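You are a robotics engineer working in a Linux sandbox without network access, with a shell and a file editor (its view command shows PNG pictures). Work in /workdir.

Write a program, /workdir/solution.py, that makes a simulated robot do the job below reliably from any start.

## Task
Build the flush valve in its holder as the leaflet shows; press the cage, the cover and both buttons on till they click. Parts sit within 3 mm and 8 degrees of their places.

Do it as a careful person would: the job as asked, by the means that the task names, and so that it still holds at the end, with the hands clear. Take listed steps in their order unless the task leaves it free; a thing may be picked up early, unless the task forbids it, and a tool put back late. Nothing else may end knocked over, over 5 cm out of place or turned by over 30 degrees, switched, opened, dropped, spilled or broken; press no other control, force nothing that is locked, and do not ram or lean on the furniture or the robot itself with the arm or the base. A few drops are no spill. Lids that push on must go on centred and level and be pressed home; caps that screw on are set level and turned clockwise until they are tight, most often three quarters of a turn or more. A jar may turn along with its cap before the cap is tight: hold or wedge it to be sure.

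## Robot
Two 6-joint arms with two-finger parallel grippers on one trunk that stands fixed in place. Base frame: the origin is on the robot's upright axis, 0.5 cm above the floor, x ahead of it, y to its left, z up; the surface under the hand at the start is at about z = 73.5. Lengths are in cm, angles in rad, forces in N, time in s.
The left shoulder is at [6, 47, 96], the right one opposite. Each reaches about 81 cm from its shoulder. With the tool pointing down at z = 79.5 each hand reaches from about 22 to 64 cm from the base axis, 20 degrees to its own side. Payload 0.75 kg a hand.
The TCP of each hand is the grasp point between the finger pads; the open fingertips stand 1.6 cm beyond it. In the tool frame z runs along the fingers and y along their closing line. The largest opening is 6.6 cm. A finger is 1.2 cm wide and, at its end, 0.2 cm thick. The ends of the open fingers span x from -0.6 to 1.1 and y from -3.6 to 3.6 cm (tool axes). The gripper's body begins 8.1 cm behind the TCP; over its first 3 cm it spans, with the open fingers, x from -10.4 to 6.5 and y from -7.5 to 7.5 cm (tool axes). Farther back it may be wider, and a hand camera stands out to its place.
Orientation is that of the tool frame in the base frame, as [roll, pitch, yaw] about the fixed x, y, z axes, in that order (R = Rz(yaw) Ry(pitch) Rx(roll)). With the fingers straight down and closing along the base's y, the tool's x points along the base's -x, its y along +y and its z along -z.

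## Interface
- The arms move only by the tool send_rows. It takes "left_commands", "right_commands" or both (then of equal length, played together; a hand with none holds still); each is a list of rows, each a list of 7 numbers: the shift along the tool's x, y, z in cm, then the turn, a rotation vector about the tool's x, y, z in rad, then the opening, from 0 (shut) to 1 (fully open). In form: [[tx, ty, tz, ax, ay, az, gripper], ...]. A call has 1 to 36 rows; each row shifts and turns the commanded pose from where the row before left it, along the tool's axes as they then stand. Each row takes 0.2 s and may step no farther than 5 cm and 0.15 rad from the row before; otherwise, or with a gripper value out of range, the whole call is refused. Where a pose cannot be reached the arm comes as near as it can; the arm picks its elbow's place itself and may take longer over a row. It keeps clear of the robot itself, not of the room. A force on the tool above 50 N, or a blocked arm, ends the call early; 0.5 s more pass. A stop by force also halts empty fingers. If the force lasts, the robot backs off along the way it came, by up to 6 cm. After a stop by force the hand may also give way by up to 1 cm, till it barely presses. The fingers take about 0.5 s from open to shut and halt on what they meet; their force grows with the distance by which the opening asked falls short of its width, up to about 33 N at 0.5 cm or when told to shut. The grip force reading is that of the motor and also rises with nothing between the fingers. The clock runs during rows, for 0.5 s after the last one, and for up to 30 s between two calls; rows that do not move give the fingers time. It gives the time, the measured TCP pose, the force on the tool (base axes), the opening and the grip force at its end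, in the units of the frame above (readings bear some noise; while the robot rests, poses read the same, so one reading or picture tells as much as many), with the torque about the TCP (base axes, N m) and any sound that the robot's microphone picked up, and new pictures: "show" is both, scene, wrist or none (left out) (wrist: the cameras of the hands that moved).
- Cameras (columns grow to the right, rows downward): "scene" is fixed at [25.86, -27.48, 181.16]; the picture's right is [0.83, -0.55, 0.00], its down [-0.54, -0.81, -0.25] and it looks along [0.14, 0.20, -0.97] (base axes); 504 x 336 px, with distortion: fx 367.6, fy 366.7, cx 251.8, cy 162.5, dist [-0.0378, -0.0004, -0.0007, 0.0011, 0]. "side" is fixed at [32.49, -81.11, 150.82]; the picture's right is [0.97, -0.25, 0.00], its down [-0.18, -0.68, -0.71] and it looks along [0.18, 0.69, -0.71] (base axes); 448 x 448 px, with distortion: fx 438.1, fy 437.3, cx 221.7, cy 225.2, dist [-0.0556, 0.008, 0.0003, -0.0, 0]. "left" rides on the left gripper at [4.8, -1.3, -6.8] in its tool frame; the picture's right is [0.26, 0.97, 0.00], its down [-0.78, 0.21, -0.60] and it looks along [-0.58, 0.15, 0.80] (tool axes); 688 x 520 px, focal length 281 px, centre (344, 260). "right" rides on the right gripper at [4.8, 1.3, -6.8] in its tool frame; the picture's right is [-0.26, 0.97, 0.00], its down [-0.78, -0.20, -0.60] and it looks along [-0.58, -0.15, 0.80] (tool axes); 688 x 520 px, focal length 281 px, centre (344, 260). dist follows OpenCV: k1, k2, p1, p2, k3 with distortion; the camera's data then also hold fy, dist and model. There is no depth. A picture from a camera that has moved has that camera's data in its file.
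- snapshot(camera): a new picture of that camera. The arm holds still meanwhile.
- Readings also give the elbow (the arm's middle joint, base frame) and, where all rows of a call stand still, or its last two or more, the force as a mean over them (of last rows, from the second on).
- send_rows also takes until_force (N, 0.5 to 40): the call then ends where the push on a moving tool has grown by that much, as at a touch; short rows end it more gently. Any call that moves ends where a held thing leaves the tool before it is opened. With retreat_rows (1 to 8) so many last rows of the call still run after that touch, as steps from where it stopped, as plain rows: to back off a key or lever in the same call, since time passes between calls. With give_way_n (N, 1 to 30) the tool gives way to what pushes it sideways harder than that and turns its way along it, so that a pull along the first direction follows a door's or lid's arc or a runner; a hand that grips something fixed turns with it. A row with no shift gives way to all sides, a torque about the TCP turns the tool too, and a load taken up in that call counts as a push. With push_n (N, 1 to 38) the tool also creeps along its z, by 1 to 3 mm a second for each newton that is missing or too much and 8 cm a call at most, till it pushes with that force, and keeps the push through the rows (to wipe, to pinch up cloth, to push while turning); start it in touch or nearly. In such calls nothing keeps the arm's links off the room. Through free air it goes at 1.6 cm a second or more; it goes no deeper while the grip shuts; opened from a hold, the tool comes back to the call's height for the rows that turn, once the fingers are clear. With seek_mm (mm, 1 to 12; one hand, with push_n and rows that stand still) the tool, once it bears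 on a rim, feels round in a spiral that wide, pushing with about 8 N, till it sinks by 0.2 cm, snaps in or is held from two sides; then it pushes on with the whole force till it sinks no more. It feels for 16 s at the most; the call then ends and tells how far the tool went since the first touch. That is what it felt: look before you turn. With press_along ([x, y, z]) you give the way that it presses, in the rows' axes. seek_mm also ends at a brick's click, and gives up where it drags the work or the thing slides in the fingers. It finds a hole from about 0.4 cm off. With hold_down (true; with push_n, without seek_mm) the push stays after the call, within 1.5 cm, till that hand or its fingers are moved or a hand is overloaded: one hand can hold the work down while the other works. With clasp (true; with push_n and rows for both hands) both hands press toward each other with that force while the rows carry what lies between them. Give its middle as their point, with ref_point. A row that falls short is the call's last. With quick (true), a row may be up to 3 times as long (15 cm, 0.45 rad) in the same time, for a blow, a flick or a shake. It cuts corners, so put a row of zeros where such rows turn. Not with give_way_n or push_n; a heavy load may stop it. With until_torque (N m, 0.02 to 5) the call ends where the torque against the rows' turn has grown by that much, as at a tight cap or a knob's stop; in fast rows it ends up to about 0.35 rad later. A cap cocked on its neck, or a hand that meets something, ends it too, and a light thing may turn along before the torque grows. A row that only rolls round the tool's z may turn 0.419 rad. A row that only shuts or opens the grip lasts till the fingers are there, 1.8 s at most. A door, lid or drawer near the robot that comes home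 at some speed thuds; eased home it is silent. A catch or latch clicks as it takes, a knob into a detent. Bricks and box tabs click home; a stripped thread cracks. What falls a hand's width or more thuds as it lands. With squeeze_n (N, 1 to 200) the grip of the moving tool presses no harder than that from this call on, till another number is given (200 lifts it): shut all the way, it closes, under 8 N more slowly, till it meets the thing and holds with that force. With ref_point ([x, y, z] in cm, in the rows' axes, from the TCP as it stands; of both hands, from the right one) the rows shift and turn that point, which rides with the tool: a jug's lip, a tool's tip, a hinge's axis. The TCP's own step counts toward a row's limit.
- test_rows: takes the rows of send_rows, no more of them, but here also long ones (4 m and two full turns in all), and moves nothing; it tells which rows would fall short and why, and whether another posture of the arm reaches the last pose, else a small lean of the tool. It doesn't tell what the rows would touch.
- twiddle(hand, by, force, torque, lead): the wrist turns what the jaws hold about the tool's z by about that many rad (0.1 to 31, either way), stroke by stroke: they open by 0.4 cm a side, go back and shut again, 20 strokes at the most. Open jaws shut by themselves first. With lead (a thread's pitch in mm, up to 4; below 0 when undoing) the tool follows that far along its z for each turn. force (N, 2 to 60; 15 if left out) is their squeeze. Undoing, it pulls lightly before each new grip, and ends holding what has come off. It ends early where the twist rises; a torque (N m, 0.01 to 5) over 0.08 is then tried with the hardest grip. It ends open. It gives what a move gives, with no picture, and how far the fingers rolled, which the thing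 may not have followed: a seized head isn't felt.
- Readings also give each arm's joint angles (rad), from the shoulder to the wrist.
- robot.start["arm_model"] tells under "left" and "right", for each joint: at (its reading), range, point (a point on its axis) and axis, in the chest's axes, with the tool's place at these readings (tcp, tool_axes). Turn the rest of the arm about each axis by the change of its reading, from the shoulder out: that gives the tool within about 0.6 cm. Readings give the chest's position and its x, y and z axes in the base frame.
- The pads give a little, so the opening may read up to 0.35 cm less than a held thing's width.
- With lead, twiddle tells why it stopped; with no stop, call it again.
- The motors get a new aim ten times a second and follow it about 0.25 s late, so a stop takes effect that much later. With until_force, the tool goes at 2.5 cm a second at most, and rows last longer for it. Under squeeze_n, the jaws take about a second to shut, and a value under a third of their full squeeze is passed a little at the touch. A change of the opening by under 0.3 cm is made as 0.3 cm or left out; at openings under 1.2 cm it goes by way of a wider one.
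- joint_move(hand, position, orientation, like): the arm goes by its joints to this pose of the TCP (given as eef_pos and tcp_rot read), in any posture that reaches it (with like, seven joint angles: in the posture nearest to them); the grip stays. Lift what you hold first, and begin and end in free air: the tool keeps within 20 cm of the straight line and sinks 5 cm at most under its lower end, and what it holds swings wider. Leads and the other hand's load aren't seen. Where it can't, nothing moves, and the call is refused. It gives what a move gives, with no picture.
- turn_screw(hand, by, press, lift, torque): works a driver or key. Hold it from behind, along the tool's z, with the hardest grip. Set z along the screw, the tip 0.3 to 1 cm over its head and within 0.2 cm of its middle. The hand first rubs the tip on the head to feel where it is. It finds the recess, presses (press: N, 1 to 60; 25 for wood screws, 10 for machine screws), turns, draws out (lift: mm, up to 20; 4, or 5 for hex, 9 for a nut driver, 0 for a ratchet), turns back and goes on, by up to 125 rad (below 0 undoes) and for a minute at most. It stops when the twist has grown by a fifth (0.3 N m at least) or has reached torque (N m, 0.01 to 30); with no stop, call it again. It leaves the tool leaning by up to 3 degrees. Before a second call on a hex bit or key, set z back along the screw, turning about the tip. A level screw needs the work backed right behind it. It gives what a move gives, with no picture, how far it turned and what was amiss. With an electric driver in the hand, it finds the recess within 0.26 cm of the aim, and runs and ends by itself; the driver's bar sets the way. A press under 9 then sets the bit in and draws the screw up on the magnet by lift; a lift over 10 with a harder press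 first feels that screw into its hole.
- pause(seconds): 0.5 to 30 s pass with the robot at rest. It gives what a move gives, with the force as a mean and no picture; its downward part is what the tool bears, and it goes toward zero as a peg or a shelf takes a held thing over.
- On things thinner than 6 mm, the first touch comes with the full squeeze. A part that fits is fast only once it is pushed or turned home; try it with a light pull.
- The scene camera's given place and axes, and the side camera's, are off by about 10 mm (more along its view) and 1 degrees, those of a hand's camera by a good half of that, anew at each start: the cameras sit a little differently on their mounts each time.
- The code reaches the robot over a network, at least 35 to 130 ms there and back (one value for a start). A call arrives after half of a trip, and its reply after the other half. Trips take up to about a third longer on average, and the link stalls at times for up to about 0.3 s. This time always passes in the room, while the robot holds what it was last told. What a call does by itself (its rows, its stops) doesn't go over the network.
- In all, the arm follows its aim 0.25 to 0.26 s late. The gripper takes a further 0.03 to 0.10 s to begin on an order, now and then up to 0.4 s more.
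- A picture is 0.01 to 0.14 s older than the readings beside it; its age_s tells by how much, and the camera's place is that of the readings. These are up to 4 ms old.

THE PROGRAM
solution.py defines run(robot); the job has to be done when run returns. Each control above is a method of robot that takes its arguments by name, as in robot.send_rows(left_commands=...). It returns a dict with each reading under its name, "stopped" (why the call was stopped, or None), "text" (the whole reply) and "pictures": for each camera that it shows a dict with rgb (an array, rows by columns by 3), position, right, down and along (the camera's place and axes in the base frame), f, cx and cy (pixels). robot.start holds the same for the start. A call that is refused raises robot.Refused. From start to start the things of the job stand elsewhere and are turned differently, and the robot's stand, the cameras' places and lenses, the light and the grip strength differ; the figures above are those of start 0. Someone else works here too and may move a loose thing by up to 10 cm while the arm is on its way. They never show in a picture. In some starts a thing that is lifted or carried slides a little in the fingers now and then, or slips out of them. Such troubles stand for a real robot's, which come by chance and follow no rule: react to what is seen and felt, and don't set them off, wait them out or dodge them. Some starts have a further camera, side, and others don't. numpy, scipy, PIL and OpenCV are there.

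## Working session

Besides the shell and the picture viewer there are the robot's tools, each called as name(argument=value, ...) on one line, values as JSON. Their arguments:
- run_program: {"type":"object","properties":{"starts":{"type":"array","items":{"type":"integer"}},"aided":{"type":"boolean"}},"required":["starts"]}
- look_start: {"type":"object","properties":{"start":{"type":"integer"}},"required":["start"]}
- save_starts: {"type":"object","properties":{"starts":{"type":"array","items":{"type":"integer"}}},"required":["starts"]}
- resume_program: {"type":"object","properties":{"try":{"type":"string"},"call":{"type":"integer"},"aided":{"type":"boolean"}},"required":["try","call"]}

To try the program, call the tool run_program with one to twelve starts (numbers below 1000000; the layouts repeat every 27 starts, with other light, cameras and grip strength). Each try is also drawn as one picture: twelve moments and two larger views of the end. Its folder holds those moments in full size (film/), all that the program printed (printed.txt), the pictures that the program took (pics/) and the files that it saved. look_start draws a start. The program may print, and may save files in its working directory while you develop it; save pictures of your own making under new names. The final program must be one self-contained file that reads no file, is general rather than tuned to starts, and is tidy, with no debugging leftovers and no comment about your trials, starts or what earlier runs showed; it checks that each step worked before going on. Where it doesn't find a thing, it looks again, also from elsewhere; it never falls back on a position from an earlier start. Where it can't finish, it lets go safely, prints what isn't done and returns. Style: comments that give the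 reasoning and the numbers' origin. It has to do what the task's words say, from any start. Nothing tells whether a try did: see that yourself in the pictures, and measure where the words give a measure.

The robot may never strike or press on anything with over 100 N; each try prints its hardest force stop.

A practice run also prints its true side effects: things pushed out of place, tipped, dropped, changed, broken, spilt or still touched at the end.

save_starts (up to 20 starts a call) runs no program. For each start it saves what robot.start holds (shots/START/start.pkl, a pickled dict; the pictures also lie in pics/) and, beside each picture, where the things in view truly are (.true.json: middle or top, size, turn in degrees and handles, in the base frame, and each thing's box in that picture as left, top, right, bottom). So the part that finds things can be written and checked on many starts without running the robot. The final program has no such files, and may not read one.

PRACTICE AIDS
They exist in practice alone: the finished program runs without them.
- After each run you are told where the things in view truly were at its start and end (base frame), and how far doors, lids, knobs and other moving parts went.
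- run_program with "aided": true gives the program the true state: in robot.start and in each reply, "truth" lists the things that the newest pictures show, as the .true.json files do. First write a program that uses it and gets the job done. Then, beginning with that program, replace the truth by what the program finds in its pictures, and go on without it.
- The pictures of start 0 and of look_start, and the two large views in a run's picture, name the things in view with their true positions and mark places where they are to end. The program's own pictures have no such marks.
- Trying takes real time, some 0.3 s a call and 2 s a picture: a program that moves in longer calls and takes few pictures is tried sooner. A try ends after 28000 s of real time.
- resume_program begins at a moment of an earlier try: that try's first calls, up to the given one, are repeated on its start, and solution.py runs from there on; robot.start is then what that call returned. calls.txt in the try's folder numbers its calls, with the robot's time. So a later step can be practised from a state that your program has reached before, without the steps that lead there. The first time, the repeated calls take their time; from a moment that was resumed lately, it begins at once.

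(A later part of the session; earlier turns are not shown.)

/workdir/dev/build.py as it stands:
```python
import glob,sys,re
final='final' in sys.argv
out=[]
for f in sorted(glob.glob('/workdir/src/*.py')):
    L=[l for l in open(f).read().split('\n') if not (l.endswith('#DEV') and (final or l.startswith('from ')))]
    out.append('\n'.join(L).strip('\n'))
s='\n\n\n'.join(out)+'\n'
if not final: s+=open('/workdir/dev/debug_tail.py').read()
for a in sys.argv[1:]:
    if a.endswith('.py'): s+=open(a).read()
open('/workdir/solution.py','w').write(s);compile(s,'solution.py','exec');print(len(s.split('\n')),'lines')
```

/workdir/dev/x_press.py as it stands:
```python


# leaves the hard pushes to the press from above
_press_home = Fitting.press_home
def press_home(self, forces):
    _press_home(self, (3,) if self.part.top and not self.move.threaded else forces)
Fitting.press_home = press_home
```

```bash
cd /workdir && cat src/h_plan.py
```

```text
from g_sight import *  #DEV


# ---------------------------------------------------------------------------
# Planning: which hand takes a part how, where it changes its grip, from where
# the other hand watches, and the way through the air.
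# ---------------------------------------------------------------------------
# Costs are in the units of strain(); setting a part down and taking it again is worth this many.
REGRIP = 2.0
# A part this near to its place's axis is on its way in, or lies on its lead-in.
OVER_PLACE = 1.5
# The line of sight, in a hand's camera, through the half of its picture that the fingers leave free.
BESIDE_FINGERS = unit(np.array([0, -0.42, 1]))
Move = collections.namedtuple("Move", "side grip end final threaded")


def crowding(distance, least, ample):
    """0 with ample room, 1 at the least that will do, infinite below."""
    return np.where(distance < least, np.inf, (np.maximum(ample - distance, 0) / (ample - least)) ** 2)


def backed_off(T, share=1.0):
    """A tool pose on the way to or from a grip: up, and back along the fingers."""
    return raised(T @ frame(-4 * share * UP), 3 * share)


def lowest(poses, points):
    """The heights of a frame's points over the table, for a stack of its poses."""
    return poses[..., 2, :3] @ points.T + poses[..., 2, 3:]


class Planner:
    def __init__(self, world):
        self.world = world
        self.table = []

    def obstacles(self, without=()):
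        """Surface points of the things that aren't in a hand."""
        world = self.world
        return np.concatenate([np.empty((0, 3))] + [
            apply(world.pose(name), SHAPES[name].skin * world.scale) for name in world.things
            if name not in without and world.parent[name] not in SHOULDER])

    def arm_points(self, side):
        return np.concatenate([apply(T, shape.skin) for name, (shape, T, _) in self.world.solids().items()
                               if name.startswith(side) or self.world.parent.get(name) == side]
                              + [apply(self.world.pose(side), hand_shapes(WIDEST)[2].corners)])

    def bodies(self, side, q):
        """The shapes of hand and forearm, each with its poses at a stack of joint angles."""
        links = [self.world.pose(side + " shoulder") @ F for F in joint_frames(q + self.world.value[side + " offsets"])]
        return (hand_shapes(WIDEST)[2], links[5]), (LINK, links[2])

    def arm_room(self, side, q, points):
        return np.min([shape.distance(poses, points) for shape, poses in self.bodies(side, q)], 0)

    def arm_gaps(self, side, goal):
        """How far an arm stays from the other one, at each step of the direct way to some joint angles."""
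        return self.arm_room(side, np.linspace(self.world.joints[side], goal, 15), self.arm_points(OTHER[side]))

    def body_room(self, side, tools, hand):
        """The hand must clear the robot's body both truly and by the readings, which the robot goes by."""
        return np.minimum(body_room(inverse(self.world.pose("robot")) @ tools, hand),
                          body_room(SHOULDER[side] @ tool_at(self.world.joints_for(side, tools)), hand))

    def grips(self, part):
        """The tool in the part's frame, for each azimuth and tilt."""
        return frame(part.grip_points * self.world.scale, leaning(AZIMUTHS, TILTS)) @ frame(part.aside * self.world.scale - PAD)

    def opening(self, half_width):
        return min(2 * half_width * self.world.scale + 1.8, WIDEST)

    @functools.lru_cache(maxsize=None)
    def grip_costs(self, part):
        """Infinite where anything but the pads would touch the part."""
        costs, grips = np.full(AZIMUTHS.shape, np.inf), self.grips(part)
        for half_width in np.unique(part.half_widths):
            these = part.half_widths == half_width
            hand = hand_shapes(2 * half_width * self.world.scale + 0.6)[2]
            costs[these] = np.where(hand.distance(grips[these], part.shape.skin * self.world.scale) > 0.22, 0, np.inf)
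        # What is right before the hand's lens runs out of the picture, and is placed poorly.
        from_lens = KDTree(part.shape.skin * self.world.scale).query((grips @ frame(LENS))[..., :3, 3])[0]
        return costs + part.cocking + 2 * crowding(from_lens, 1.5, 5)

    def reach_costs(self, side, part, pose, obstacles=None, heights=(0.0,), push=0, askew=False):
        """The cost of each grip on a part at a pose, and at heights above it.

        push is a force that the joints must have room to aim for; askew allows any grip on a box.
        """
        tools = pose @ self.grips(part)
        q = [self.world.joints_for(side, T) for T in (tools, raised(tools, heights[-1]), backed_off(tools))]
        costs = self.grip_costs(part) + np.max(strain(np.array(q)), 0)
        costs += crowding(HIGHEST[1] - (q[0] - push * levers(q[0]) / STIFFNESS)[..., 1], 2 * DEG, 6 * DEG) if push else 0
        costs += 3 * part.askew + part.half_widths if askew else np.where(part.askew, np.inf, 0)
        # With the camera on top the hand hides the work from the other one.
        costs += 0.5 * (tools[..., 2, 0] > 0.2)
        for half_width in np.unique(part.half_widths):
            hand = hand_shapes(self.opening(half_width))[2]
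            these = (part.half_widths == half_width) & np.isfinite(costs)
            # Only the fingertips may come close to the table; the grip is then taken a little higher.
            room, tips = lowest(tools[these], hand.corners), hand.corners[:, 2] > 1
            costs[these] += 0.3 * crowding(room[:, tips].min(-1), -0.1, 0.3) + crowding(room[:, ~tips].min(-1), 0.8, 3)
            these &= np.isfinite(costs)
            costs[these] += 2 * crowding(np.min([self.body_room(side, backed_off(tools[these], share), hand)
                                                 for share in (0, 0.6, 1.2)], 0), 0.4, 2)
            these &= np.isfinite(costs)
            if obstacles is not None and these.any():
                near = obstacles[length(obstacles - pose[:3, 3]) < 26]
                shut = hand_shapes(2 * half_width * self.world.scale)[2]
                room = ([shut.distance(raised(tools[these], h), near) for h in heights]
                        + [hand.distance(backed_off(raised(tools[these], heights[0]), s), near) for s in (0, 0.4, 1)])
                costs[these] += 2.5 * crowding(np.min(room, 0), 0, 2.5) + 12 * crowding(np.min(room, 0), 0, 0.4)
                if push:
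                    # Fingers that come to rest on a neighbour take the push off the part.
                    costs[these] += 1.5 * (shut.distance(raised(tools[these], -0.25), near) < 0)
        return costs

    def free_spots(self, part):
        """Roomy places on the table to set a part down: near either arm, and between them."""
        spots = np.stack(np.meshgrid(np.arange(26, 56, 2.0), np.arange(-40, 41, 2.0)), -1).reshape(-1, 2)
        known = ConvexHull(self.table).equations
        spots = spots[np.max(spots @ known[:, :2].T + known[:, 2], 1) < 0]
        others = self.obstacles((part.name,))[::3, :2]
        room = np.array([length(others - spot).min() for spot in spots])
        room -= length((part.shape.skin - part.shape.middle)[:, :2]).max()
        picks = {int(np.argmax(np.minimum(room, 7) - 0.25 * length(spots - wish) - 99 * (room < 2)))
                 for wish in ((30, 0), (36, 12), (36, -12), (38, 26), (38, -26))}
        return spots[[k for k in picks if room[k] >= 2]]

    def next_move(self, part, goal, penalties):
        """The first leg of the cheapest way to the goal: side, grip, and where that leg ends.

        It ends at the goal itself, or where the part is set down to be taken differently. If no
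        way is found, it is fetched nearer and turned toward upright; that leg's end is left open.
        """
        world, sides = self.world, list(SHOULDER)
        obstacles = self.obstacles((part.name,))

        def costs(pose, *more, **options):
            return np.array([self.reach_costs(side, part, pose, *more, **options) for side in sides])

        if part.reversible:
            # Of a lying part's two like ends, the one nearer to the robot is to go up.
            T = world.pose(part.name)
            nearest = min((S[:3, 3] for S in SHOULDER.values()), key=lambda p: length(p - T[:3, 3]))
            if T[:3, 2] @ (nearest - T[:3, 3]) < 0:
                world.relabel(part.name, about(part.shape.middle * world.scale, rot_x(np.pi)))
        T = world.pose(part.name)
        start = costs(T, obstacles) + penalties
        # A part that is on its way in is pushed on as it sits; it is neither turned nor set down.
        threaded = not world.loose(part.name) and length(offset(goal, T)[:2]) < OVER_PLACE
        goal = part.turned_like(goal, T) if threaded else goal
        # Fitting needs more care than fetching. Turns that leave the part looking the same will do.
        exact = 1.5 * costs(goal, obstacles, np.linspace(0.8, part.entries[0] + 2.5, 3), HARDEST_PUSH * part.tight)
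        # A hand that comes from the other arm's side leaves that one little room to watch.
        fingers = (goal @ self.grips(part))[..., :2, 2]
        exact += [np.maximum(fingers @ unit((goal - SHOULDER[OTHER[side]])[:2, 3]), 0) ** 2 for side in sides]
        turns = np.arange(0, len(AZIMUTHS), len(AZIMUTHS) // (1 if threaded else part.folds or len(AZIMUTHS)))
        turned = np.array([np.roll(exact, -k, 1) for k in turns])
        stops = []
        if not threaded and np.min(start + turned.min(0)) > start.min() + exact.min() + REGRIP:
            # It may be set down upright or, if it lies on its side, on that side again.
            rests = [np.eye(3)] + [T[:3, :3]] * bool(world.loose(part.name) and abs(T[2, 2]) < 0.5)
            stops = [part.resting(rot_z(yaw) @ rest, spot, world.scale) for spot in self.free_spots(part)
                     for rest in rests for yaw in np.arange(12) * 30 * DEG]
        tables, checked = [costs(T) for T in stops], set()
        while True:
            # Cost to go for each grip, over up to three stops; obstacles are only checked on the best route.
            layers = [turned.min(0)]
            for _ in range(3 if stops else 0):
                layers.append(np.min([c + np.min(c + layers[-1]) + REGRIP for c in tables], 0))
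            depth, *grip = np.unravel_index(np.argmin(start + layers), np.shape(layers))
            first = grip = tuple(grip)
            if not np.isfinite(start[first] + layers[depth][first]):
                # Near the table the tool tilts 45 degrees either way; the rest of a grip's tilt stays with the part.
                start = costs(T, obstacles, askew=True) + penalties
                start += 15 * np.maximum(np.abs(TILTS - 5 * DEG) - 45 * DEG, 0)
                side, *grip = np.unravel_index(start.argmin(), start.shape)
                note("plan", part.name, sides[side], "askew", AZIMUTHS[tuple(grip)] / DEG, "tilt", TILTS[tuple(grip)] / DEG, start.min(), exact.min())  #DEV
                return None if threaded or np.isinf(start.min()) else Move(sides[side], tuple(grip), None, False, False)
            route = []
            for layer in layers[:depth][::-1]:
                route.append(int(np.argmin([c[grip] + np.min(c + layer) for c in tables])))
                grip = np.unravel_index(np.argmin(tables[route[-1]] + layer), layer.shape)
            if checked.issuperset(route):
                break
            for k in set(route) - checked:
                tables[k] = costs(stops[k], obstacles)
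            checked.update(route)
        note("plan", part.name, sides[first[0]], "tilt", round(TILTS[first[1:]] / DEG), "stops", depth, "costs", start[first], layers[depth][first])  #DEV
        end = stops[route[0]] if route else goal @ frame(R=rot_z(AZIMUTHS[turns[turned[(slice(None), *first)].argmin()], 0]))
        return Move(sides[first[0]], first[1:], end, not route, threaded)

    def next_press(self, part, penalties):
        """The hand, and its pose, for pressing on the top of a part where it stands."""
        T, obstacles = self.world.pose(part.name), self.obstacles((part.name,))
        costs = penalties + [self.reach_costs(side, part.from_above, T, obstacles, push=HARDEST_PUSH) for side in SHOULDER]
        side, *grip = np.unravel_index(costs.argmin(), costs.shape)
        note("plan press", part.name, side, TILTS[tuple(grip)] / DEG, costs.min((1, 2)))  #DEV
        return Move(list(SHOULDER)[side], tuple(grip), T, True, True) if np.isfinite(costs.min()) else None

    def refuge(self, side, part):
        """Where over the table a hand can let go of its part, so that it comes to rest as upright as can be."""
        world, hand = self.world, hand_shapes(self.world.gap[side] + 1.8)[2]
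        grip, leans = inverse(world.value[part.name]), np.arange(-180, 180, 2.5) * DEG
        # The part leans round the pads' closing line.
        turns = rot_y(leans) @ rot_z(np.arctan2(grip[0, 1], grip[1, 1]))
        poses = np.array([part.resting(R, np.zeros(2), world.scale) for R in turns])
        # Let go, it tips on as long as that lowers its centre of mass; 5 degrees are kept in hand.
        level = lowest(poses, part.shape.skin.mean(0)[None] * world.scale)[:, 0]
        ends = np.arange(len(leans))
        for _ in leans:
            ends = (ends + np.argmin([level.take(ends + k, mode="wrap") for k in (-1, 0, 1)], 0) - 1) % len(leans)
        tilt = np.max([np.roll(np.abs(leans[ends]), k) for k in (-2, 0, 2)], 0)
        drop = np.maximum(0.9 - lowest(poses @ grip, hand.corners[hand.corners[:, 2] < 1]).min(-1), 0)
        drop = np.maximum(drop, 0.1 - lowest(poses @ grip, hand.corners).min(-1))
        fall = drop + level - level[ends]
        costs = np.where((drop < 2) & (fall < 5), 3 * tilt + 0.7 * fall + 0.3 * np.abs(leans), np.inf)
        best = np.argsort(costs)[:np.isfinite(costs).sum()]
        places = np.array([frame((*spot, 0), rot_z(yaw)) for spot in self.free_spots(part) for yaw in np.arange(24) * 15 * DEG])
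        for k in best:
            options = places @ raised(poses[k], drop[k])
            tools = options @ grip
            room = np.minimum(hand.distance(tools, self.obstacles()), self.body_room(side, backed_off(tools, 0.5), hand) - 2)
            effort = strain(world.joints_for(side, tools)) + crowding(room, 0.4, 2.5)
            if effort.min() < 2:
                return options[effort.argmin()]
        return None

    def vantage(self, side, point, ray, distances, slopes, busy=(), watched=None):
        """A tool pose from which the hand's camera sees a point along one of its rays.

        slopes are the tool's tilts to try, in degrees; busy are poses that the other hand will take.
        """
        world = self.world
        slopes = np.multiply(slopes, DEG)
        bearing = np.arctan2(*(point - world.pose(side + " shoulder")[:3, 3])[1::-1])
        azimuth, tilt, distance = (a.ravel() for a in np.meshgrid(bearing + np.arange(-75, 76, 15) * DEG, slopes, distances))
        mount = world.value[side + " camera"]
        tools = frame(point, leaning(azimuth, tilt)) @ frame(-mount[:3, 3] - np.outer(distance, mount[:3, :3] @ ray))
        hand = hand_shapes(WIDEST)[2]
        costs = strain(world.joints_for(side, tools)) + 0.1 * distance + 0.5 * np.abs(tilt - slopes[0])
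        costs += crowding(np.min([hand.distance(tools, self.obstacles()), lowest(tools, hand.corners).min(-1),
                                  self.body_room(side, tools, hand)], 0), 2.5, 5)
        solids = [solid for name, solid in world.solids().items() if name in PARTS and world.loose(name)]
        if len(busy):
            other = np.concatenate([apply(T, shape.skin) for shape, poses in self.bodies(
                OTHER[side], world.joints_for(OTHER[side], np.array(busy))) for T in poses])
            free = np.isfinite(costs)
            costs[free] += crowding(self.arm_room(side, world.joints_for(side, tools[free]), other), 4, 7)
            # Two views tell most when they cross squarely.
            costs += 1.5 * (unit(tools[:, :2, 1]) @ unit(busy[0][:2, 1])) ** 2
            solids += [(shape, busy[0], 1) for shape in hand_shapes(world.gap[OTHER[side]])[:2]]
        for k in np.flatnonzero(np.isfinite(costs)) if watched is not None else ():
            back = inverse(tools[k] @ mount)
            costs[k] += 4 * np.mean(first_hit([(s, back @ T, scale) for s, T, scale in solids], apply(back, watched))[0] < 0.9)
        return tools[costs.argmin()] if np.isfinite(costs.min()) else None

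    def way(self, side, goal):
        """Joint angles from here to a goal, if it is free: all turn evenly, and the shoulder lifts the hand over things."""
        world, start = self.world, self.world.joints[side]
        count = 3 + int(np.max(np.abs(goal - start) * (60, 60, 45, 15, 20, 10)) / 2.5)
        lifts = np.arange(16) * 0.04
        q = np.linspace(start, goal, count)[:, None] - np.outer(lifts, np.eye(6)[1])
        tools = world.tool_at(side, q.reshape(-1, 6))
        things, arm = self.obstacles(), self.arm_points(OTHER[side])
        bodies = [(hand_shapes(max(world.gap[side], 0))[2], tools)]
        for name in world.things:
            if world.parent[name] == side:
                skin = SHAPES[name].skin * world.scale
                bodies.append((Shape(BLACK, blocks=[block(*zip(skin.min(0), skin.max(0)))]), tools @ world.value[name]))
        room = np.min([[shape.distance(T, things), shape.distance(T, arm) - 2, lowest(T, shape.corners).min(-1),
                        body_room(inverse(world.pose("robot")) @ T, shape)]
                       for shape, T in bodies], (0, 1)).reshape(count, -1)
        toll = 1 + lifts + 3 * np.maximum(3.5 - room, 0) ** 3
        # Cheapest path through the grid of progress and lift; climbing passes every lift on the way.
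        level = np.arange(len(lifts))
        total, choices = np.where(level == 0, 0, np.inf), []
        for column in toll:
            summed = np.cumsum(column) - column / 2
            options = total + np.abs(summed[:, None] - summed) + (column[:, None] + column) / 2
            choices.append(options.argmin(1))
            total = options.min(1)
        cells, leave = [], 0
        for k in range(count - 1, -1, -1):
            enter = choices[k][leave]
            cells += [(k, j) for j in np.linspace(leave, enter, abs(enter - leave) + 1).astype(int)]
            leave = enter
        index = tuple(np.transpose(cells[::-1]))
        # It may begin or end in a tight spot, as long as that doesn't get tighter.
        room, tight = room[index], room[index] < 0.2
        excused = [np.cumprod(tight[::way] & (room[::way] > room[::way][0] - 0.5))[::way] for way in (1, -1)]
        if room.min() < 1.5: note("travel room", room.min(), room[0], room[-1])  #DEV
        return None if np.any(tight & ~np.any(excused, 0)) else q[index]
```

```bash
cd /workdir && cat src/i_arm.py
```

```text
from h_plan import *  #DEV


# ---------------------------------------------------------------------------
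# Driving an arm. Its joints are soft and stick, so it is steered by joint.
# ---------------------------------------------------------------------------
# From moving the empty arm to and fro: a joint sags for each cm of its lever, and only
# turns once its aim leads by its friction, which also grows with the lever.
SAG_PER_CM, FRICTION_PER_CM = 0.023 * DEG, 0.013 * DEG
FRICTION = np.array([0.28, 0.05, 0.1, 0.15, 0.08, 0.28]) * DEG


class Setback(Exception):
    """A step didn't work out; the part in question is tried again from a fresh look."""


class Blocked(Setback):
    """A move can't be made; nothing has moved."""


class Arm:
    def __init__(self, robot, planner, arms, side):
        self.robot, self.planner, self.arms, self.side = robot, planner, arms, side
        self.world = world = planner.world
        self.lost, self.opening, self.width, self.sight = False, 1.0, 0.0, None
        self.read(robot.start)
        self.forget_aim()
        self.mount = inverse(self.reading(robot.start, side)) @ Picture(robot.start["pictures"][side]).given
        # The description gives about 5 mm, more along the view, and half a degree.
        world.put(side + " camera", self.mount, spread((0.35, 0.35, 0.7), 0.4 * DEG), side)

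    @property
    def q(self):
        return self.world.joints[self.side]

    @property
    def pose(self):
        return self.world.pose(self.side)

    @property
    def gap(self):
        return self.world.gap[self.side]

    @property
    def other(self):
        return self.arms[OTHER[self.side]]

    @property
    def held(self):
        return next((name for name in PARTS if self.world.parent[name] == self.side), None)

    @property
    def gripping(self):
        """Whether the fingers are still about as far apart as when they shut on the part."""
        return not self.lost and self.gap > max(self.width - 0.6, 0.6 * self.width)

    @staticmethod
    def reading(reply, side):
        return frame(reply[side + "_eef_pos"], Rotation.from_euler("xyz", reply[side + "_tcp_rot"]).as_matrix())

    def read(self, reply):
        self.reply = reply
        if any(sound in str(reply.get("heard")) for sound in ("snap", "click")):
            self.world.clicked.add(self.world.in_work)
        for side, shoulder in SHOULDER.items():
            self.world.read_arm(side, joints_for(inverse(shoulder) @ self.reading(reply, side)),
                                reply[side + "_finger_gap"])

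    def forget_aim(self):
        """Guesses the motors' aim from the joints; the next two trips through free air will correct it."""
        self.aim, self.unsure = self.q + SAG_PER_CM * levers(self.q), 2
        # lean: which way each joint bears against its friction (-1 to 1); drift: the lead left unexplained.
        self.lean, self.drift = np.zeros(6), np.zeros(6)

    def play(self, aims, **options):
        """Sends one row for each set of joint aims."""
        aims = np.clip(aims, *AIM_RANGE)
        for first in range(0, len(aims), 36):
            poses = tool_at(np.vstack([self.aim, aims[first:first + 36]]))
            rows = [[*offset(A, B).tolist(), self.opening] for A, B in zip(poses, poses[1:])]
            self.read(self.robot.send_rows(**{self.side + "_commands": rows}, **options))
            self.aim = aims[first:first + 36][-1]
            if self.reply["stopped"] or "out of reach" in self.reply["text"]:
                self.forget_aim()
                self.lost |= "left the tool" in str(self.reply["stopped"])
                raise Setback(f"the {self.side} arm fell short ({self.reply['stopped'] or 'out of reach'})")

    def drive(self, path, pace):
        """Goes through joint aims at up to pace cm a row, easing in and out."""
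        path = np.vstack([self.aim, path])
        knots = np.linspace(0, len(path) - 1, 4 * len(path))
        path = np.transpose([np.interp(knots, np.arange(len(path)), joint) for joint in path.T])
        poses = tool_at(path)
        steps = inverse(poses[:-1]) @ poses[1:]
        # Effort is counted in rows; 0.12 rad keeps a row inside the limit of 0.15.
        effort = np.r_[0, np.cumsum(1e-6 + np.max([length(steps[:, :3, 3]) / pace, length(rotvec_of(steps[:, :3, :3])) / 0.12,
                                                   np.abs(np.diff(path, axis=0)).max(1) / 0.22], 0))]
        count = int(np.ceil(effort[-1] + min(effort[-1], 2)))
        speed = np.minimum(3, np.minimum(np.arange(count) + 1, count - np.arange(count)))
        marks = np.cumsum(speed) / speed.sum() * effort[-1]
        self.play(np.transpose([np.interp(marks, effort, joint) for joint in path.T]))

    def follow(self, path, pace, push=None, trip=False):
        """Brings the joints through these angles by aiming ahead of them.

        With push the tool is expected to touch something, and bears down with that many newtons.
        """
        path = np.vstack([self.q, path])
        sag, friction = SAG_PER_CM * levers(path), FRICTION + FRICTION_PER_CM * np.abs(levers(path))
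        aims = path + sag + self.drift
        for k in range(1, len(path)):
            self.lean = np.clip(self.lean + 6 * (path[k] - path[k - 1]) / friction[k], -1, 1)
            aims[k] += self.lean * friction[k]
        if push:
            aims -= push * (adjoint(frame(-PAD)) @ jacobian(self.q))[:3].T @ self.pose[2, :3] / STIFFNESS
        self.drive(aims[1:], pace)
        if push is None:
            lead = self.aim - self.q - sag[-1]
            felt = np.clip((lead - self.drift + 4 * (self.q - path[0])) / friction[-1], -1, 1)
            self.lean = np.where(np.ptp(path, axis=0) < DEG, felt, self.lean)
            unexplained = lead - self.lean * friction[-1]
            if trip and self.unsure:
                note("   aim", unexplained / DEG)  #DEV
                self.aim, self.drift, self.unsure = self.aim - unexplained, np.zeros(6), self.unsure - 1
            else:
                # Each move also has a scatter of its own, so only half of what is seen is put down to drift.
                # More than a degree is no drift but a touch, which must not grow into a push.
                self.drift = np.clip((self.drift + unexplained) / 2, -DEG, DEG)

    def joints_for(self, T):
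        """The joints may go a little beyond the range that plans keep to, and stay as far out as they are."""
        q, leeway = self.world.joints_for(self.side, T), np.array([5, 1, 12, 5, 8, 5]) * DEG
        if np.any((q < np.minimum(LOWEST - leeway, self.q - DEG)) | (q > np.maximum(HIGHEST + leeway, self.q + DEG))):
            raise Blocked(f"the {self.side} arm can't reach there")
        return q

    def slide(self, T, pace=1.0, push=None):
        """Moves the tool in a straight line."""
        here = self.pose
        way = offset(here, T)
        shares = np.linspace(0, 1, 2 + int(length(way[:3]) / 0.3))[1:]
        self.follow(self.joints_for(np.array([here @ nudge(s * way) for s in shares])), pace, push)

    def settle(self, T, point=PAD, within=0.1, tries=4):
        """Nudges the arm until a point of the tool frame is where the pose T puts it; height counts less."""
        for k in range(tries):
            miss = apply(T, point) - apply(self.pose, point)
            if length(miss * (1, 1, 0.3)) < within:
                break
            # Going back up a little would only turn the shoulder's great friction round.
            self.slide(raised(T, -np.clip(miss[2], 0, 2 * within)), 3.0)
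        note("   settle", k, miss * 10, offset(self.pose, T)[3:] / DEG, "drift", self.drift / DEG)  #DEV

    def move_to(self, T, margin=10):
        """Goes through the air. The other arm, if idle, makes way when it is within margin of the goal."""
        q = self.joints_for(T)
        gaps = self.planner.arm_gaps(self.side, q)
        if margin and not self.other.held and (gaps.min() < 2.5 or gaps[-1] < margin):
            self.other.park()
        path = self.planner.way(self.side, q)
        if path is None:
            raise Blocked(f"the {self.side} arm's way is blocked")
        self.follow(path, 3.0 if self.held else 4.5, trip=True)

    def try_move(self, T, margin=10):
        """For moves that the job can do without; tells whether the arm went there."""
        try:
            self.move_to(T, margin)
        except Blocked:
            return False
        return True

    def park(self):
        """Draws the hand back high before its own shoulder."""
        self.move_to(frame(SHOULDER[self.side][:3, 3] * (1, 0.9, 0) + (24, 0, 28), leaning(0, 5 * DEG)), margin=0)

    def set_gap(self, gap, **options):
        self.opening = float(np.clip(gap / WIDEST, 0, 1))
        self.play(np.array([self.aim]), **options)

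    def look(self, search=False, fingers=False):
        """Takes a picture and learns what it can from it."""
        picture = Picture(self.robot.snapshot(camera=self.side)["pictures"][self.side])
        # The arm creeps on for a moment after a move; the picture's own place is the newest reading.
        tool = inverse(SHOULDER[self.side]) @ picture.given @ inverse(self.mount)
        self.world.read_arm(self.side, joints_for(tool), self.gap)
        self.sight = Sight(self.world, picture, self.side)
        self.sight.read(search, fingers)
        return self.sight

    def check_hold(self, shift, angle):
        """Sees how the held part sits; it may have slid between the pads and pivoted round their closing line.

        Gives False if it should be in plain view but can't be made out.
        """
        world, name = self.world, self.held
        if not self.gripping:
            raise Setback("it has left the fingers")
        before = world.value[name]
        A = adjoint(inverse(before) @ frame(PAD))
        world.loosen(name, A @ spread((shift, shift / 3, shift), (angle / 2, angle, angle / 2)) @ A.T)
        sight = self.look()
        # Where it is hidden from this camera, the other one has to tell.
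        if sight.fits[name].merit < 0.45 and sight.fits[name].amount > 30:
            world.put(name, before, A @ spread((0.3, 0.05, 0.3), (2 * DEG, 12 * DEG, 2 * DEG)) @ A.T, self.side)
            fit = sight.follow(name, [np.r_[A @ (x, 0, z, 0, pivot * DEG, 0), 0] for pivot in (0, -12, 12, -24, 24)
                                      for x, z in ((0, 0), (0, 0.6), (0.5, 0.2), (-0.5, 0.2))])
            note("refit in hand", fit.support, fit.surprise)  #DEV
            if fit.merit <= 0.4:
                return False
        change = offset(before, world.value[name]) / np.repeat([.1, DEG], 3)  #DEV
        if np.abs(change).max() > 1.2: note("in hand change", change, self.gap)  #DEV
        return True

    def shut(self, squeeze):
        self.set_gap(0, squeeze_n=squeeze)
        self.width, self.lost = self.gap, False

    def let_go(self, parent):
        """Opens the fingers and backs the hand away; the part rides on parent from now on."""
        self.world.hand_over(self.held, parent)
        self.set_gap(self.width + 1.8)
        self.slide(backed_off(self.pose), 1.2)
```

```bash
cd /workdir && cp -r src bak/src_024 && python3 dev/build.py dev/x_press.py && cat dev/debug_tail.py && cat dev/x_drop.py
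```

```text
2423 lines


# ======================= development only =======================
import pickle, time, traceback, os, sys
np.set_printoptions(precision=2, suppress=True, linewidth=220)
LOG = []
STATE = dict(calls=0, t=0.0, pics=0, truth={})
T0 = time.time()
def note(*a):
    LOG.append(" ".join((f"{STATE['calls']} " + ' '.join(str(np.round(x, 1)) if isinstance(x, np.ndarray) else f'{x:.2f}' if isinstance(x, (float, np.floating)) else str(x) for x in a)).replace("[ ", "[").split()))
class Spy:
    def __init__(s, robot): s.robot = robot; s.start = robot.start; s.Refused = robot.Refused
    def __getattr__(s, k):
        def f(**kw):
            STATE['calls'] += 1
            r = getattr(s.robot, k)(**kw)
            STATE['t'] = r.get('time_s', STATE['t'])
            for t in r.get('truth', []): STATE['truth'][t['name']] = t
            extra = {n: v for n, v in r.items() if v and not n.startswith(('left', 'right', 'chest')) and n not in ('text', 'time_s', 'truth', 'pictures', 'taken', 'stops so far')}
            if extra: note('   !!', extra)
            CALLS.append((STATE['calls'], k, kw, {n: v for n, v in r.items() if n not in ('pictures',)}))
            return r
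        return f
CALLS = []
SIGHTS = []
def _snap(w): return {k: (v.copy() if hasattr(v, 'copy') else v) for k, v in w.__dict__.items()}
_review, _search = Sight.review, Sight.search
def review(self, *a, **k):
    before = _snap(self.world)
    out = _review(self, *a, **k)
    n = len(SIGHTS)
    cv2.imwrite(f's{n:03d}.jpg', self.picture.rgb[:, :, ::-1], [cv2.IMWRITE_JPEG_QUALITY, 97, cv2.IMWRITE_JPEG_SAMPLING_FACTOR, cv2.IMWRITE_JPEG_SAMPLING_FACTOR_444])
    after = _snap(self.world); after.pop('cov')
    SIGHTS.append(dict(n=n, call=STATE['calls'], camera=self.camera, f=self.picture.f, centre=self.picture.centre, before=before, after=after, truth=dict(STATE['truth']),
                       pix={k: f._pixels()[0].astype(np.float32) for k, f in self.fits.items() if f.support}, sup={k: (f.support, f.surprise, f.amount) for k, f in self.fits.items() if f.support}))
    note(f'   #{n}', self.camera[0], len(self.seen), ' '.join(f"{k}:{f.support:.2f}/{f.surprise:.1f}" for k, f in self.fits.items() if f.support and f.amount > 30 and (f.merit < .4 or f.surprise > 4.5 or self.world.parent[k] in SHOULDER)))
    return out
def search(self, *a):
    m = set(self.world.missing); t = time.time(); _search(self, *a)
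    if m - self.world.missing: note('   found', [(n, round(float(self.world.trust[n]), 2)) for n in m - self.world.missing], 'missing', len(self.world.missing) if len(self.world.missing) > 3 else self.world.missing, time.time() - t)
Sight.review, Sight.search = review, search
_run = run
def run(robot):
    try:
        _run(Spy(robot))
    except Exception:
        note(traceback.format_exc()); print(traceback.format_exc()[-600:])
    note('sim', STATE['t'], 'real', time.time() - T0, 'pictures', len(SIGHTS))
    print(LOG[-1])
    open('log.txt', 'w').write('\n'.join(LOG) + '\n')
    pickle.dump((SIGHTS, CALLS), open('log.pkl', 'wb'))


# drops some parts on purpose, in a random attitude, over a free spot
_advance, _bring = Job.advance, Fitting.bring
DROPPED = set()
def bring(self, hold):
    arm, part, world = self.arm, self.part, self.world
    seed = int(abs(arm.robot.start['left_eef_pos'][0] * 1e4 + arm.robot.start['pictures']['left']['rgb'][:9, :9].sum()))
    order = list(np.random.default_rng(seed).permutation(list(PARTS)[1:]))
    if part.name in order[:DROPS] and part.name not in DROPPED and not self.move.threaded:
        DROPPED.add(part.name); rng = np.random.default_rng(seed + len(DROPPED))
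        spots = arm.planner.free_spots(part); hand = hand_shapes(WIDEST)[2]
        for k in range(3000):
            R = Rotation.random(random_state=rng).as_matrix()
            T = raised(part.resting(R, spots[rng.integers(len(spots))] + (4, 0), world.scale), rng.uniform(3, 9))
            tool = (T @ inverse(world.value[part.name]))[None]
            if R[2, 2] < -0.2 + k / 3000 and strain(world.joints_for(arm.side, tool))[0] < 1.2 and min(lowest(tool, hand.corners).min(), hand.distance(tool, arm.planner.obstacles())[0], arm.planner.body_room(arm.side, backed_off(tool), hand)[0]) > 2.5: break
        arm.move_to(tool[0]); note('DROP', part.name, tilt_of(T) / DEG, T[:3, 3])
        arm.set_gap(WIDEST); arm.slide(raised(arm.pose, 2)); arm.set_gap(0)
        raise Setback('dropped on purpose')
    _bring(self, hold)
Fitting.bring = bring
DROPS = 4
```

run_program(starts=[139,120,147,148,162,163,164,165], aided=true)

```text
start 139: the program ran to its end; ended at 1042 s after 690 calls; force stops 0; side effects: none; picture: runs/025_start139/film.png
truly, at the start (base frame, cm): tank gasket middle [27.1, 19.8, 75.4], turned -39.0 degrees; valve seat middle [39.3, 16.4, 80.8], turned 123.0 degrees; valve seal middle [51.6, 43.1, 75.5], turned -26.0 degrees; lift tube middle [63.7, 21.6, 78.6], turned 36.0 degrees; green float middle [56.5, 22.4, 75.9], turned 2.0 degrees; blue float middle [33.6, 1.1, 76.3], turned 25.0 degrees; overflow pipe middle [47.9, -25.2, 81.0], turned -63.0 degrees; overflow funnel middle [54.0, -49.7, 76.3], turned 11.0 degrees; valve cage middle [55.6, -18.0, 77.5], turned -80.0 degrees; top cover middle [35.2, -9.2, 76.1], turned 25.0 degrees; big button middle [45.7, -13.3, 75.6], turned -136.0 degrees; small button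 middle [35.8, -19.5, 75.6], turned 151.0 degrees
truly, at the end (base frame, cm): tank gasket middle [47.4, -0.9, 78.8], turned 21.0 degrees; valve seat middle [47.3, -2.9, 82.9], turned -91.0 degrees; valve seal middle [47.4, -1.0, 80.8], turned -14.0 degrees; lift tube middle [47.3, -1.0, 84.5], turned 25.0 degrees; green float middle [47.3, -0.9, 83.0], turned 2.0 degrees; blue float middle [47.4, -0.9, 85.3], turned -39.0 degrees; overflow pipe middle [47.3, -6.1, 85.8], turned 41.0 degrees; overflow funnel middle [47.3, -6.2, 92.0], turned 50.0 degrees; valve cage middle [47.4, -1.0, 84.3], turned 133.0 degrees; top cover middle [47.4, -3.1, 89.3], turned -90.0 degrees; big button middle [47.4, -0.1, 90.5], turned 90.0 degrees; small button middle [47.4, -2.3, 90.5], turned -89.0 degrees
The valve is built.
690 sim 1041.90 real 1752.26 pictures 241

start 120: the program ran to its end; ended at 984 s after 684 calls; force stops 0; side effects: none; picture: runs/025_start120/film.png
truly, at the start (base frame, cm): tank gasket middle [34.8, 34.9, 73.7], turned -27.0 degrees; valve seat middle [44.6, 16.0, 78.8], turned 11.0 degrees; valve seal middle [64.7, 8.8, 73.8], turned -128.0 degrees; lift tube middle [51.5, 39.7, 76.7], turned -165.0 degrees; green float middle [43.6, -0.4, 74.2], turned 5.0 degrees; blue float middle [48.5, 24.6, 74.6], turned 101.0 degrees; overflow pipe middle [62.2, -13.9, 78.9], turned -104.0 degrees; overflow funnel middle [37.7, -15.0, 74.6], turned -109.0 degrees; valve cage middle [34.1, 6.4, 75.7], turned 59.0 degrees; top cover middle [51.2, -20.5, 74.3], turned -46.0 degrees; big button middle [54.3, -31.7, 73.9], turned -11.0 degrees; small button middle [60.2, -31.1, 73.9], turned 73.0 degrees
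truly, at the end (base frame, cm): tank gasket middle [51.0, 8.2, 76.9], turned 45.0 degrees; valve seat middle [51.1, 6.3, 80.8], turned -86.0 degrees; valve seal middle [50.9, 8.2, 78.9], turned -165.0 degrees; lift tube middle [50.9, 8.1, 82.2], turned 110.0 degrees; green float middle [50.9, 8.1, 80.8], turned -31.0 degrees; blue float middle [50.9, 8.1, 83.0], turned 40.0 degrees; overflow pipe middle [51.3, 3.4, 83.5], turned -3.0 degrees; overflow funnel middle [51.3, 3.4, 89.3], turned -161.0 degrees; valve cage middle [50.9, 8.2, 82.1], turned 49.0 degrees; top cover middle [51.1, 6.2, 86.8], turned -86.0 degrees; big button middle [50.9, 9.1, 87.9], turned 94.0 degrees; small button middle [51.0, 7.0, 87.9], turned 93.0 degrees
pipe: the left arm can't reach there
The valve is built.
684 sim 984.30 real 1821.06 pictures 249

start 147: the program ran to its end; ended at 1093 s after 707 calls; force stops 0; side effects: none; picture: runs/025_start147/film.png
truly, at the start (base frame, cm): tank gasket middle [34.8, 34.9, 73.7], turned -27.0 degrees; valve seat middle [44.6, 16.0, 78.8], turned 11.0 degrees; valve seal middle [64.7, 8.8, 73.8], turned -128.0 degrees; lift tube middle [51.5, 39.7, 76.7], turned -165.0 degrees; green float middle [43.6, -0.4, 74.2], turned 5.0 degrees; blue float middle [48.5, 24.6, 74.6], turned 101.0 degrees; overflow pipe middle [62.2, -13.9, 78.9], turned -104.0 degrees; overflow funnel middle [37.7, -15.0, 74.6], turned -109.0 degrees; valve cage middle [34.1, 6.4, 75.7], turned 59.0 degrees; top cover middle [51.2, -20.5, 74.3], turned -46.0 degrees; big button middle [54.3, -31.7, 73.9], turned -11.0 degrees; small button middle [60.2, -31.1, 73.9], turned 73.0 degrees
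truly, at the end (base frame, cm): tank gasket middle [50.8, 8.3, 76.9], turned 49.0 degrees; valve seat middle [51.0, 6.4, 80.8], turned -86.0 degrees; valve seal middle [50.9, 8.2, 78.8], turned -175.0 degrees; lift tube middle [50.9, 8.2, 82.2], turned 106.0 degrees; green float middle [50.8, 8.2, 80.8], turned -28.0 degrees; blue float middle [50.8, 8.2, 83.0], turned 16.0 degrees; overflow pipe middle [51.3, 3.4, 83.5], turned -7.0 degrees; overflow funnel middle [51.3, 3.4, 89.3], turned -156.0 degrees; valve cage middle [50.9, 8.2, 82.1], turned 49.0 degrees; top cover middle [51.0, 6.3, 86.8], turned -86.0 degrees; big button middle [50.8, 9.1, 87.9], turned 94.0 degrees; small button middle [51.0, 7.0, 87.9], turned 95.0 degrees
The valve is built.
707 sim 1092.70 real 1888.01 pictures 248

start 148: the program ran to its end; ended at 1074 s after 726 calls; force stops 0; side effects: none; picture: runs/025_start148/film.png
truly, at the start (base frame, cm): tank gasket middle [54.4, 18.9, 73.8], turned 29.0 degrees; valve seat middle [39.9, 37.8, 79.0], turned 147.0 degrees; valve seal middle [35.5, 22.0, 73.9], turned -23.0 degrees; lift tube middle [60.3, 6.4, 76.9], turned -16.0 degrees; green float middle [64.6, 32.9, 74.3], turned 117.0 degrees; blue float middle [63.9, 19.7, 74.7], turned -8.0 degrees; overflow pipe middle [41.9, -17.0, 79.2], turned -124.0 degrees; overflow funnel middle [47.8, -28.3, 74.7], turned -160.0 degrees; valve cage middle [55.9, -3.2, 75.8], turned -25.0 degrees; top cover middle [32.0, 6.0, 74.5], turned -63.0 degrees; big button middle [59.6, -17.3, 74.0], turned 98.0 degrees; small button middle [29.3, -4.6, 74.0], turned -154.0 degrees
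truly, at the end (base frame, cm): tank gasket middle [48.1, 5.4, 77.1], turned 27.0 degrees; valve seat middle [48.0, 3.4, 81.1], turned -93.0 degrees; valve seal middle [48.2, 5.3, 79.1], turned 6.0 degrees; lift tube middle [48.1, 5.3, 82.5], turned -35.0 degrees; green float middle [48.1, 5.4, 81.1], turned 66.0 degrees; blue float middle [48.1, 5.4, 83.4], turned -32.0 degrees; overflow pipe middle [47.9, 0.4, 83.9], turned -129.0 degrees; overflow funnel middle [47.9, 0.4, 89.9], turned -167.0 degrees; valve cage middle [48.1, 5.3, 82.4], turned -139.0 degrees; top cover middle [48.0, 3.3, 87.3], turned -92.0 degrees; big button middle [48.2, 6.2, 88.4], turned 88.0 degrees; small button middle [48.1, 4.1, 88.4], turned -93.0 degrees
The valve is built.
726 sim 1073.80 real 2097.60 pictures 264

start 162: the program ran to its end; ended at 313 s after 174 calls; force stops 0; side effects: none; picture: runs/025_start162/film.png
truly, at the start (base frame, cm): tank gasket middle [37.9, 27.3, 74.0], turned -77.0 degrees; valve seat middle [33.5, -11.0, 79.5], turned -29.0 degrees; valve seal middle [21.2, 15.6, 74.1], turned -152.0 degrees; lift tube middle [48.9, 18.6, 77.3], turned -138.0 degrees; green float middle [43.7, 4.5, 74.5], turned -172.0 degrees; blue float middle [61.9, 26.2, 74.9], turned -7.0 degrees; overflow pipe middle [66.4, -23.4, 79.7], turned -99.0 degrees; overflow funnel middle [39.2, -47.0, 74.9], turned 74.0 degrees; valve cage middle [49.4, -49.3, 76.1], turned -70.0 degrees; top cover middle [45.5, -27.5, 74.7], turned -150.0 degrees; big button middle [46.3, -39.6, 74.2], turned -172.0 degrees; small button middle [40.7, -20.0, 74.2], turned 1.0 degrees
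truly, at the end (base frame, cm): tank gasket middle [49.3, -7.6, 77.5], turned -25.0 degrees; valve seat middle [49.5, -9.5, 81.7], turned -85.0 degrees; valve seal middle [19.9, 17.0, 74.1], turned -154.0 degrees; lift tube middle [48.9, 18.6, 77.3], turned -138.0 degrees; green float middle [43.7, 4.5, 74.5], turned -172.0 degrees; blue float middle [61.9, 26.2, 74.9], turned -7.0 degrees; overflow pipe middle [66.4, -23.4, 79.7], turned -99.0 degrees; overflow funnel middle [39.2, -47.0, 74.9], turned 74.0 degrees; valve cage middle [49.4, -49.3, 76.1], turned -70.0 degrees; top cover middle [45.5, -27.5, 74.7], turned -150.0 degrees; big button middle [46.3, -39.6, 74.2], turned -172.0 degrees; small button middle [40.7, -20.0, 74.2], turned 1.0 degrees
seal: it has left the fingers
seal: it is nowhere to be seen
Not fitted: seal, tube, green float, blue float, cage, pipe, cover, funnel, big button, small button
174 sim 312.50 real 334.53 pictures 91

start 163: the program ran to its end; ended at 945 s after 674 calls; force stops 0; side effects: none; picture: runs/025_start163/film.png
truly, at the start (base frame, cm): tank gasket middle [31.3, 3.4, 74.2], turned 46.0 degrees; valve seat middle [43.9, 18.5, 79.5], turned -127.0 degrees; valve seal middle [35.4, 40.4, 74.3], turned -32.0 degrees; lift tube middle [54.9, 20.1, 77.3], turned -83.0 degrees; green float middle [32.7, -7.8, 74.7], turned 17.0 degrees; blue float middle [47.7, 31.8, 75.1], turned -3.0 degrees; overflow pipe middle [44.4, -26.9, 79.7], turned -77.0 degrees; overflow funnel middle [48.5, -19.3, 75.1], turned 148.0 degrees; valve cage middle [56.7, -0.9, 76.3], turned 2.0 degrees; top cover middle [62.3, -13.5, 74.9], turned -71.0 degrees; big button middle [52.6, -40.2, 74.4], turned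 -23.0 degrees; small button middle [56.3, -28.0, 74.4], turned -168.0 degrees
truly, at the end (base frame, cm): tank gasket middle [47.8, -0.3, 77.5], turned 0.0 degrees; valve seat middle [47.9, -2.3, 81.6], turned -90.0 degrees; valve seal middle [47.8, -0.3, 79.6], turned 153.0 degrees; lift tube middle [47.8, -0.4, 83.1], turned -68.0 degrees; green float middle [47.8, -0.4, 81.6], turned 94.0 degrees; blue float middle [47.9, -0.5, 83.9], turned -67.0 degrees; overflow pipe middle [47.9, -5.4, 84.4], turned -58.0 degrees; overflow funnel middle [47.8, -5.4, 90.6], turned 77.0 degrees; valve cage middle [47.9, -0.3, 83.0], turned 136.0 degrees; top cover middle [47.9, -2.4, 87.9], turned -89.0 degrees; big button middle [47.8, 0.6, 89.0], turned 91.0 degrees; small button middle [47.9, -1.6, 89.0], turned -89.0 degrees
seal: the left arm fell short (stopped in row 6 (left hand): the held thing left the tool; the commanded pose is now the measured one)
The valve is built.
674 sim 945.00 real 1650.04 pictures 239

start 164: the program ran to its end; ended at 1137 s after 759 calls; force stops 0; side effects: none; picture: runs/025_start164/film.png
truly, at the start (base frame, cm): tank gasket middle [31.3, -4.9, 74.1], turned 113.0 degrees; valve seat middle [34.1, 13.8, 79.3], turned -169.0 degrees; valve seal middle [57.3, -4.7, 74.2], turned -164.0 degrees; lift tube middle [44.3, 4.8, 77.2], turned 63.0 degrees; green float middle [39.0, -10.7, 74.6], turned 158.0 degrees; blue float middle [55.4, 5.5, 75.0], turned -127.0 degrees; overflow pipe middle [48.6, -30.4, 79.5], turned -84.0 degrees; overflow funnel middle [55.1, -27.7, 75.0], turned 38.0 degrees; valve cage middle [58.0, -39.7, 76.1], turned 156.0 degrees; top cover middle [52.8, -17.7, 74.8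], turned 104.0 degrees; big button middle [65.2, -48.2, 74.3], turned 107.0 degrees; small button middle [34.4, -35.0, 74.3], turned 62.0 degrees
truly, at the end (base frame, cm): tank gasket middle [49.1, -4.3, 77.4], turned -160.0 degrees; valve seat middle [49.0, -6.3, 81.4], turned -93.0 degrees; valve seal middle [49.2, -4.4, 79.4], turned -155.0 degrees; lift tube middle [49.2, -4.4, 82.9], turned -57.0 degrees; green float middle [49.2, -4.4, 81.4], turned -153.0 degrees; overflow pipe middle [48.9, -9.4, 84.2], turned 23.0 degrees; overflow funnel middle [48.9, -9.3, 90.3], turned 54.0 degrees; valve cage middle [49.1, -4.4, 82.8], turned -48.0 degrees; top cover middle [49.0, -6.4, 87.6], turned -93.0 degrees; big button middle [49.2, -3.4, 88.8], turned 87.0 degrees; small button middle [49.1, -5.6, 88.8], turned 87.0 degrees
big button: the fingers missed it
The valve is built.
759 sim 1137.40 real 2451.62 pictures 258

start 165: the program ran to its end; ended at 1383 s after 920 calls; force stops 0; side effects: none; picture: runs/025_start165/film.png
truly, at the start (base frame, cm): tank gasket middle [58.5, 19.2, 74.5], turned -105.0 degrees; valve seat middle [35.0, 3.9, 79.7], turned 108.0 degrees; valve seal middle [55.6, -9.9, 74.6], turned -169.0 degrees; lift tube middle [50.6, 32.3, 77.6], turned 90.0 degrees; green float middle [56.8, 45.1, 75.0], turned -175.0 degrees; blue float middle [47.8, 46.5, 75.4], turned 110.0 degrees; overflow pipe middle [45.7, -10.8, 79.9], turned -65.0 degrees; overflow funnel middle [34.5, -22.3, 75.4], turned -174.0 degrees; valve cage middle [62.7, 3.3, 76.5], turned -167.0 degrees; top cover middle [60.7, -34.8, 75.1], turned 111.0 degrees; big button middle [40.6, -7.5, 74.7], turned -137.0 degrees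; small button middle [64.3, -5.0, 74.7], turned -6.0 degrees
truly, at the end (base frame, cm): tank gasket middle [53.6, 7.4, 77.8], turned -175.0 degrees; valve seat middle [53.5, 5.5, 81.8], turned -95.0 degrees; valve seal middle [53.7, 7.3, 79.8], turned 144.0 degrees; lift tube middle [53.7, 7.3, 83.2], turned 4.0 degrees; green float middle [53.7, 7.3, 81.8], turned 48.0 degrees; blue float middle [53.7, 7.2, 84.1], turned 4.0 degrees; overflow pipe middle [53.2, 2.4, 84.6], turned -105.0 degrees; overflow funnel middle [53.2, 2.4, 90.6], turned -45.0 degrees; valve cage middle [53.7, 7.4, 83.1], turned -140.0 degrees; top cover middle [53.5, 5.4, 88.0], turned -95.0 degrees; big button middle [53.7, 8.3, 89.1], turned -95.0 degrees; small button middle [53.6, 6.1, 89.1], turned 85.0 degrees
funnel: it doesn't go in
The valve is built.
920 sim 1382.80 real 2147.14 pictures 285
```

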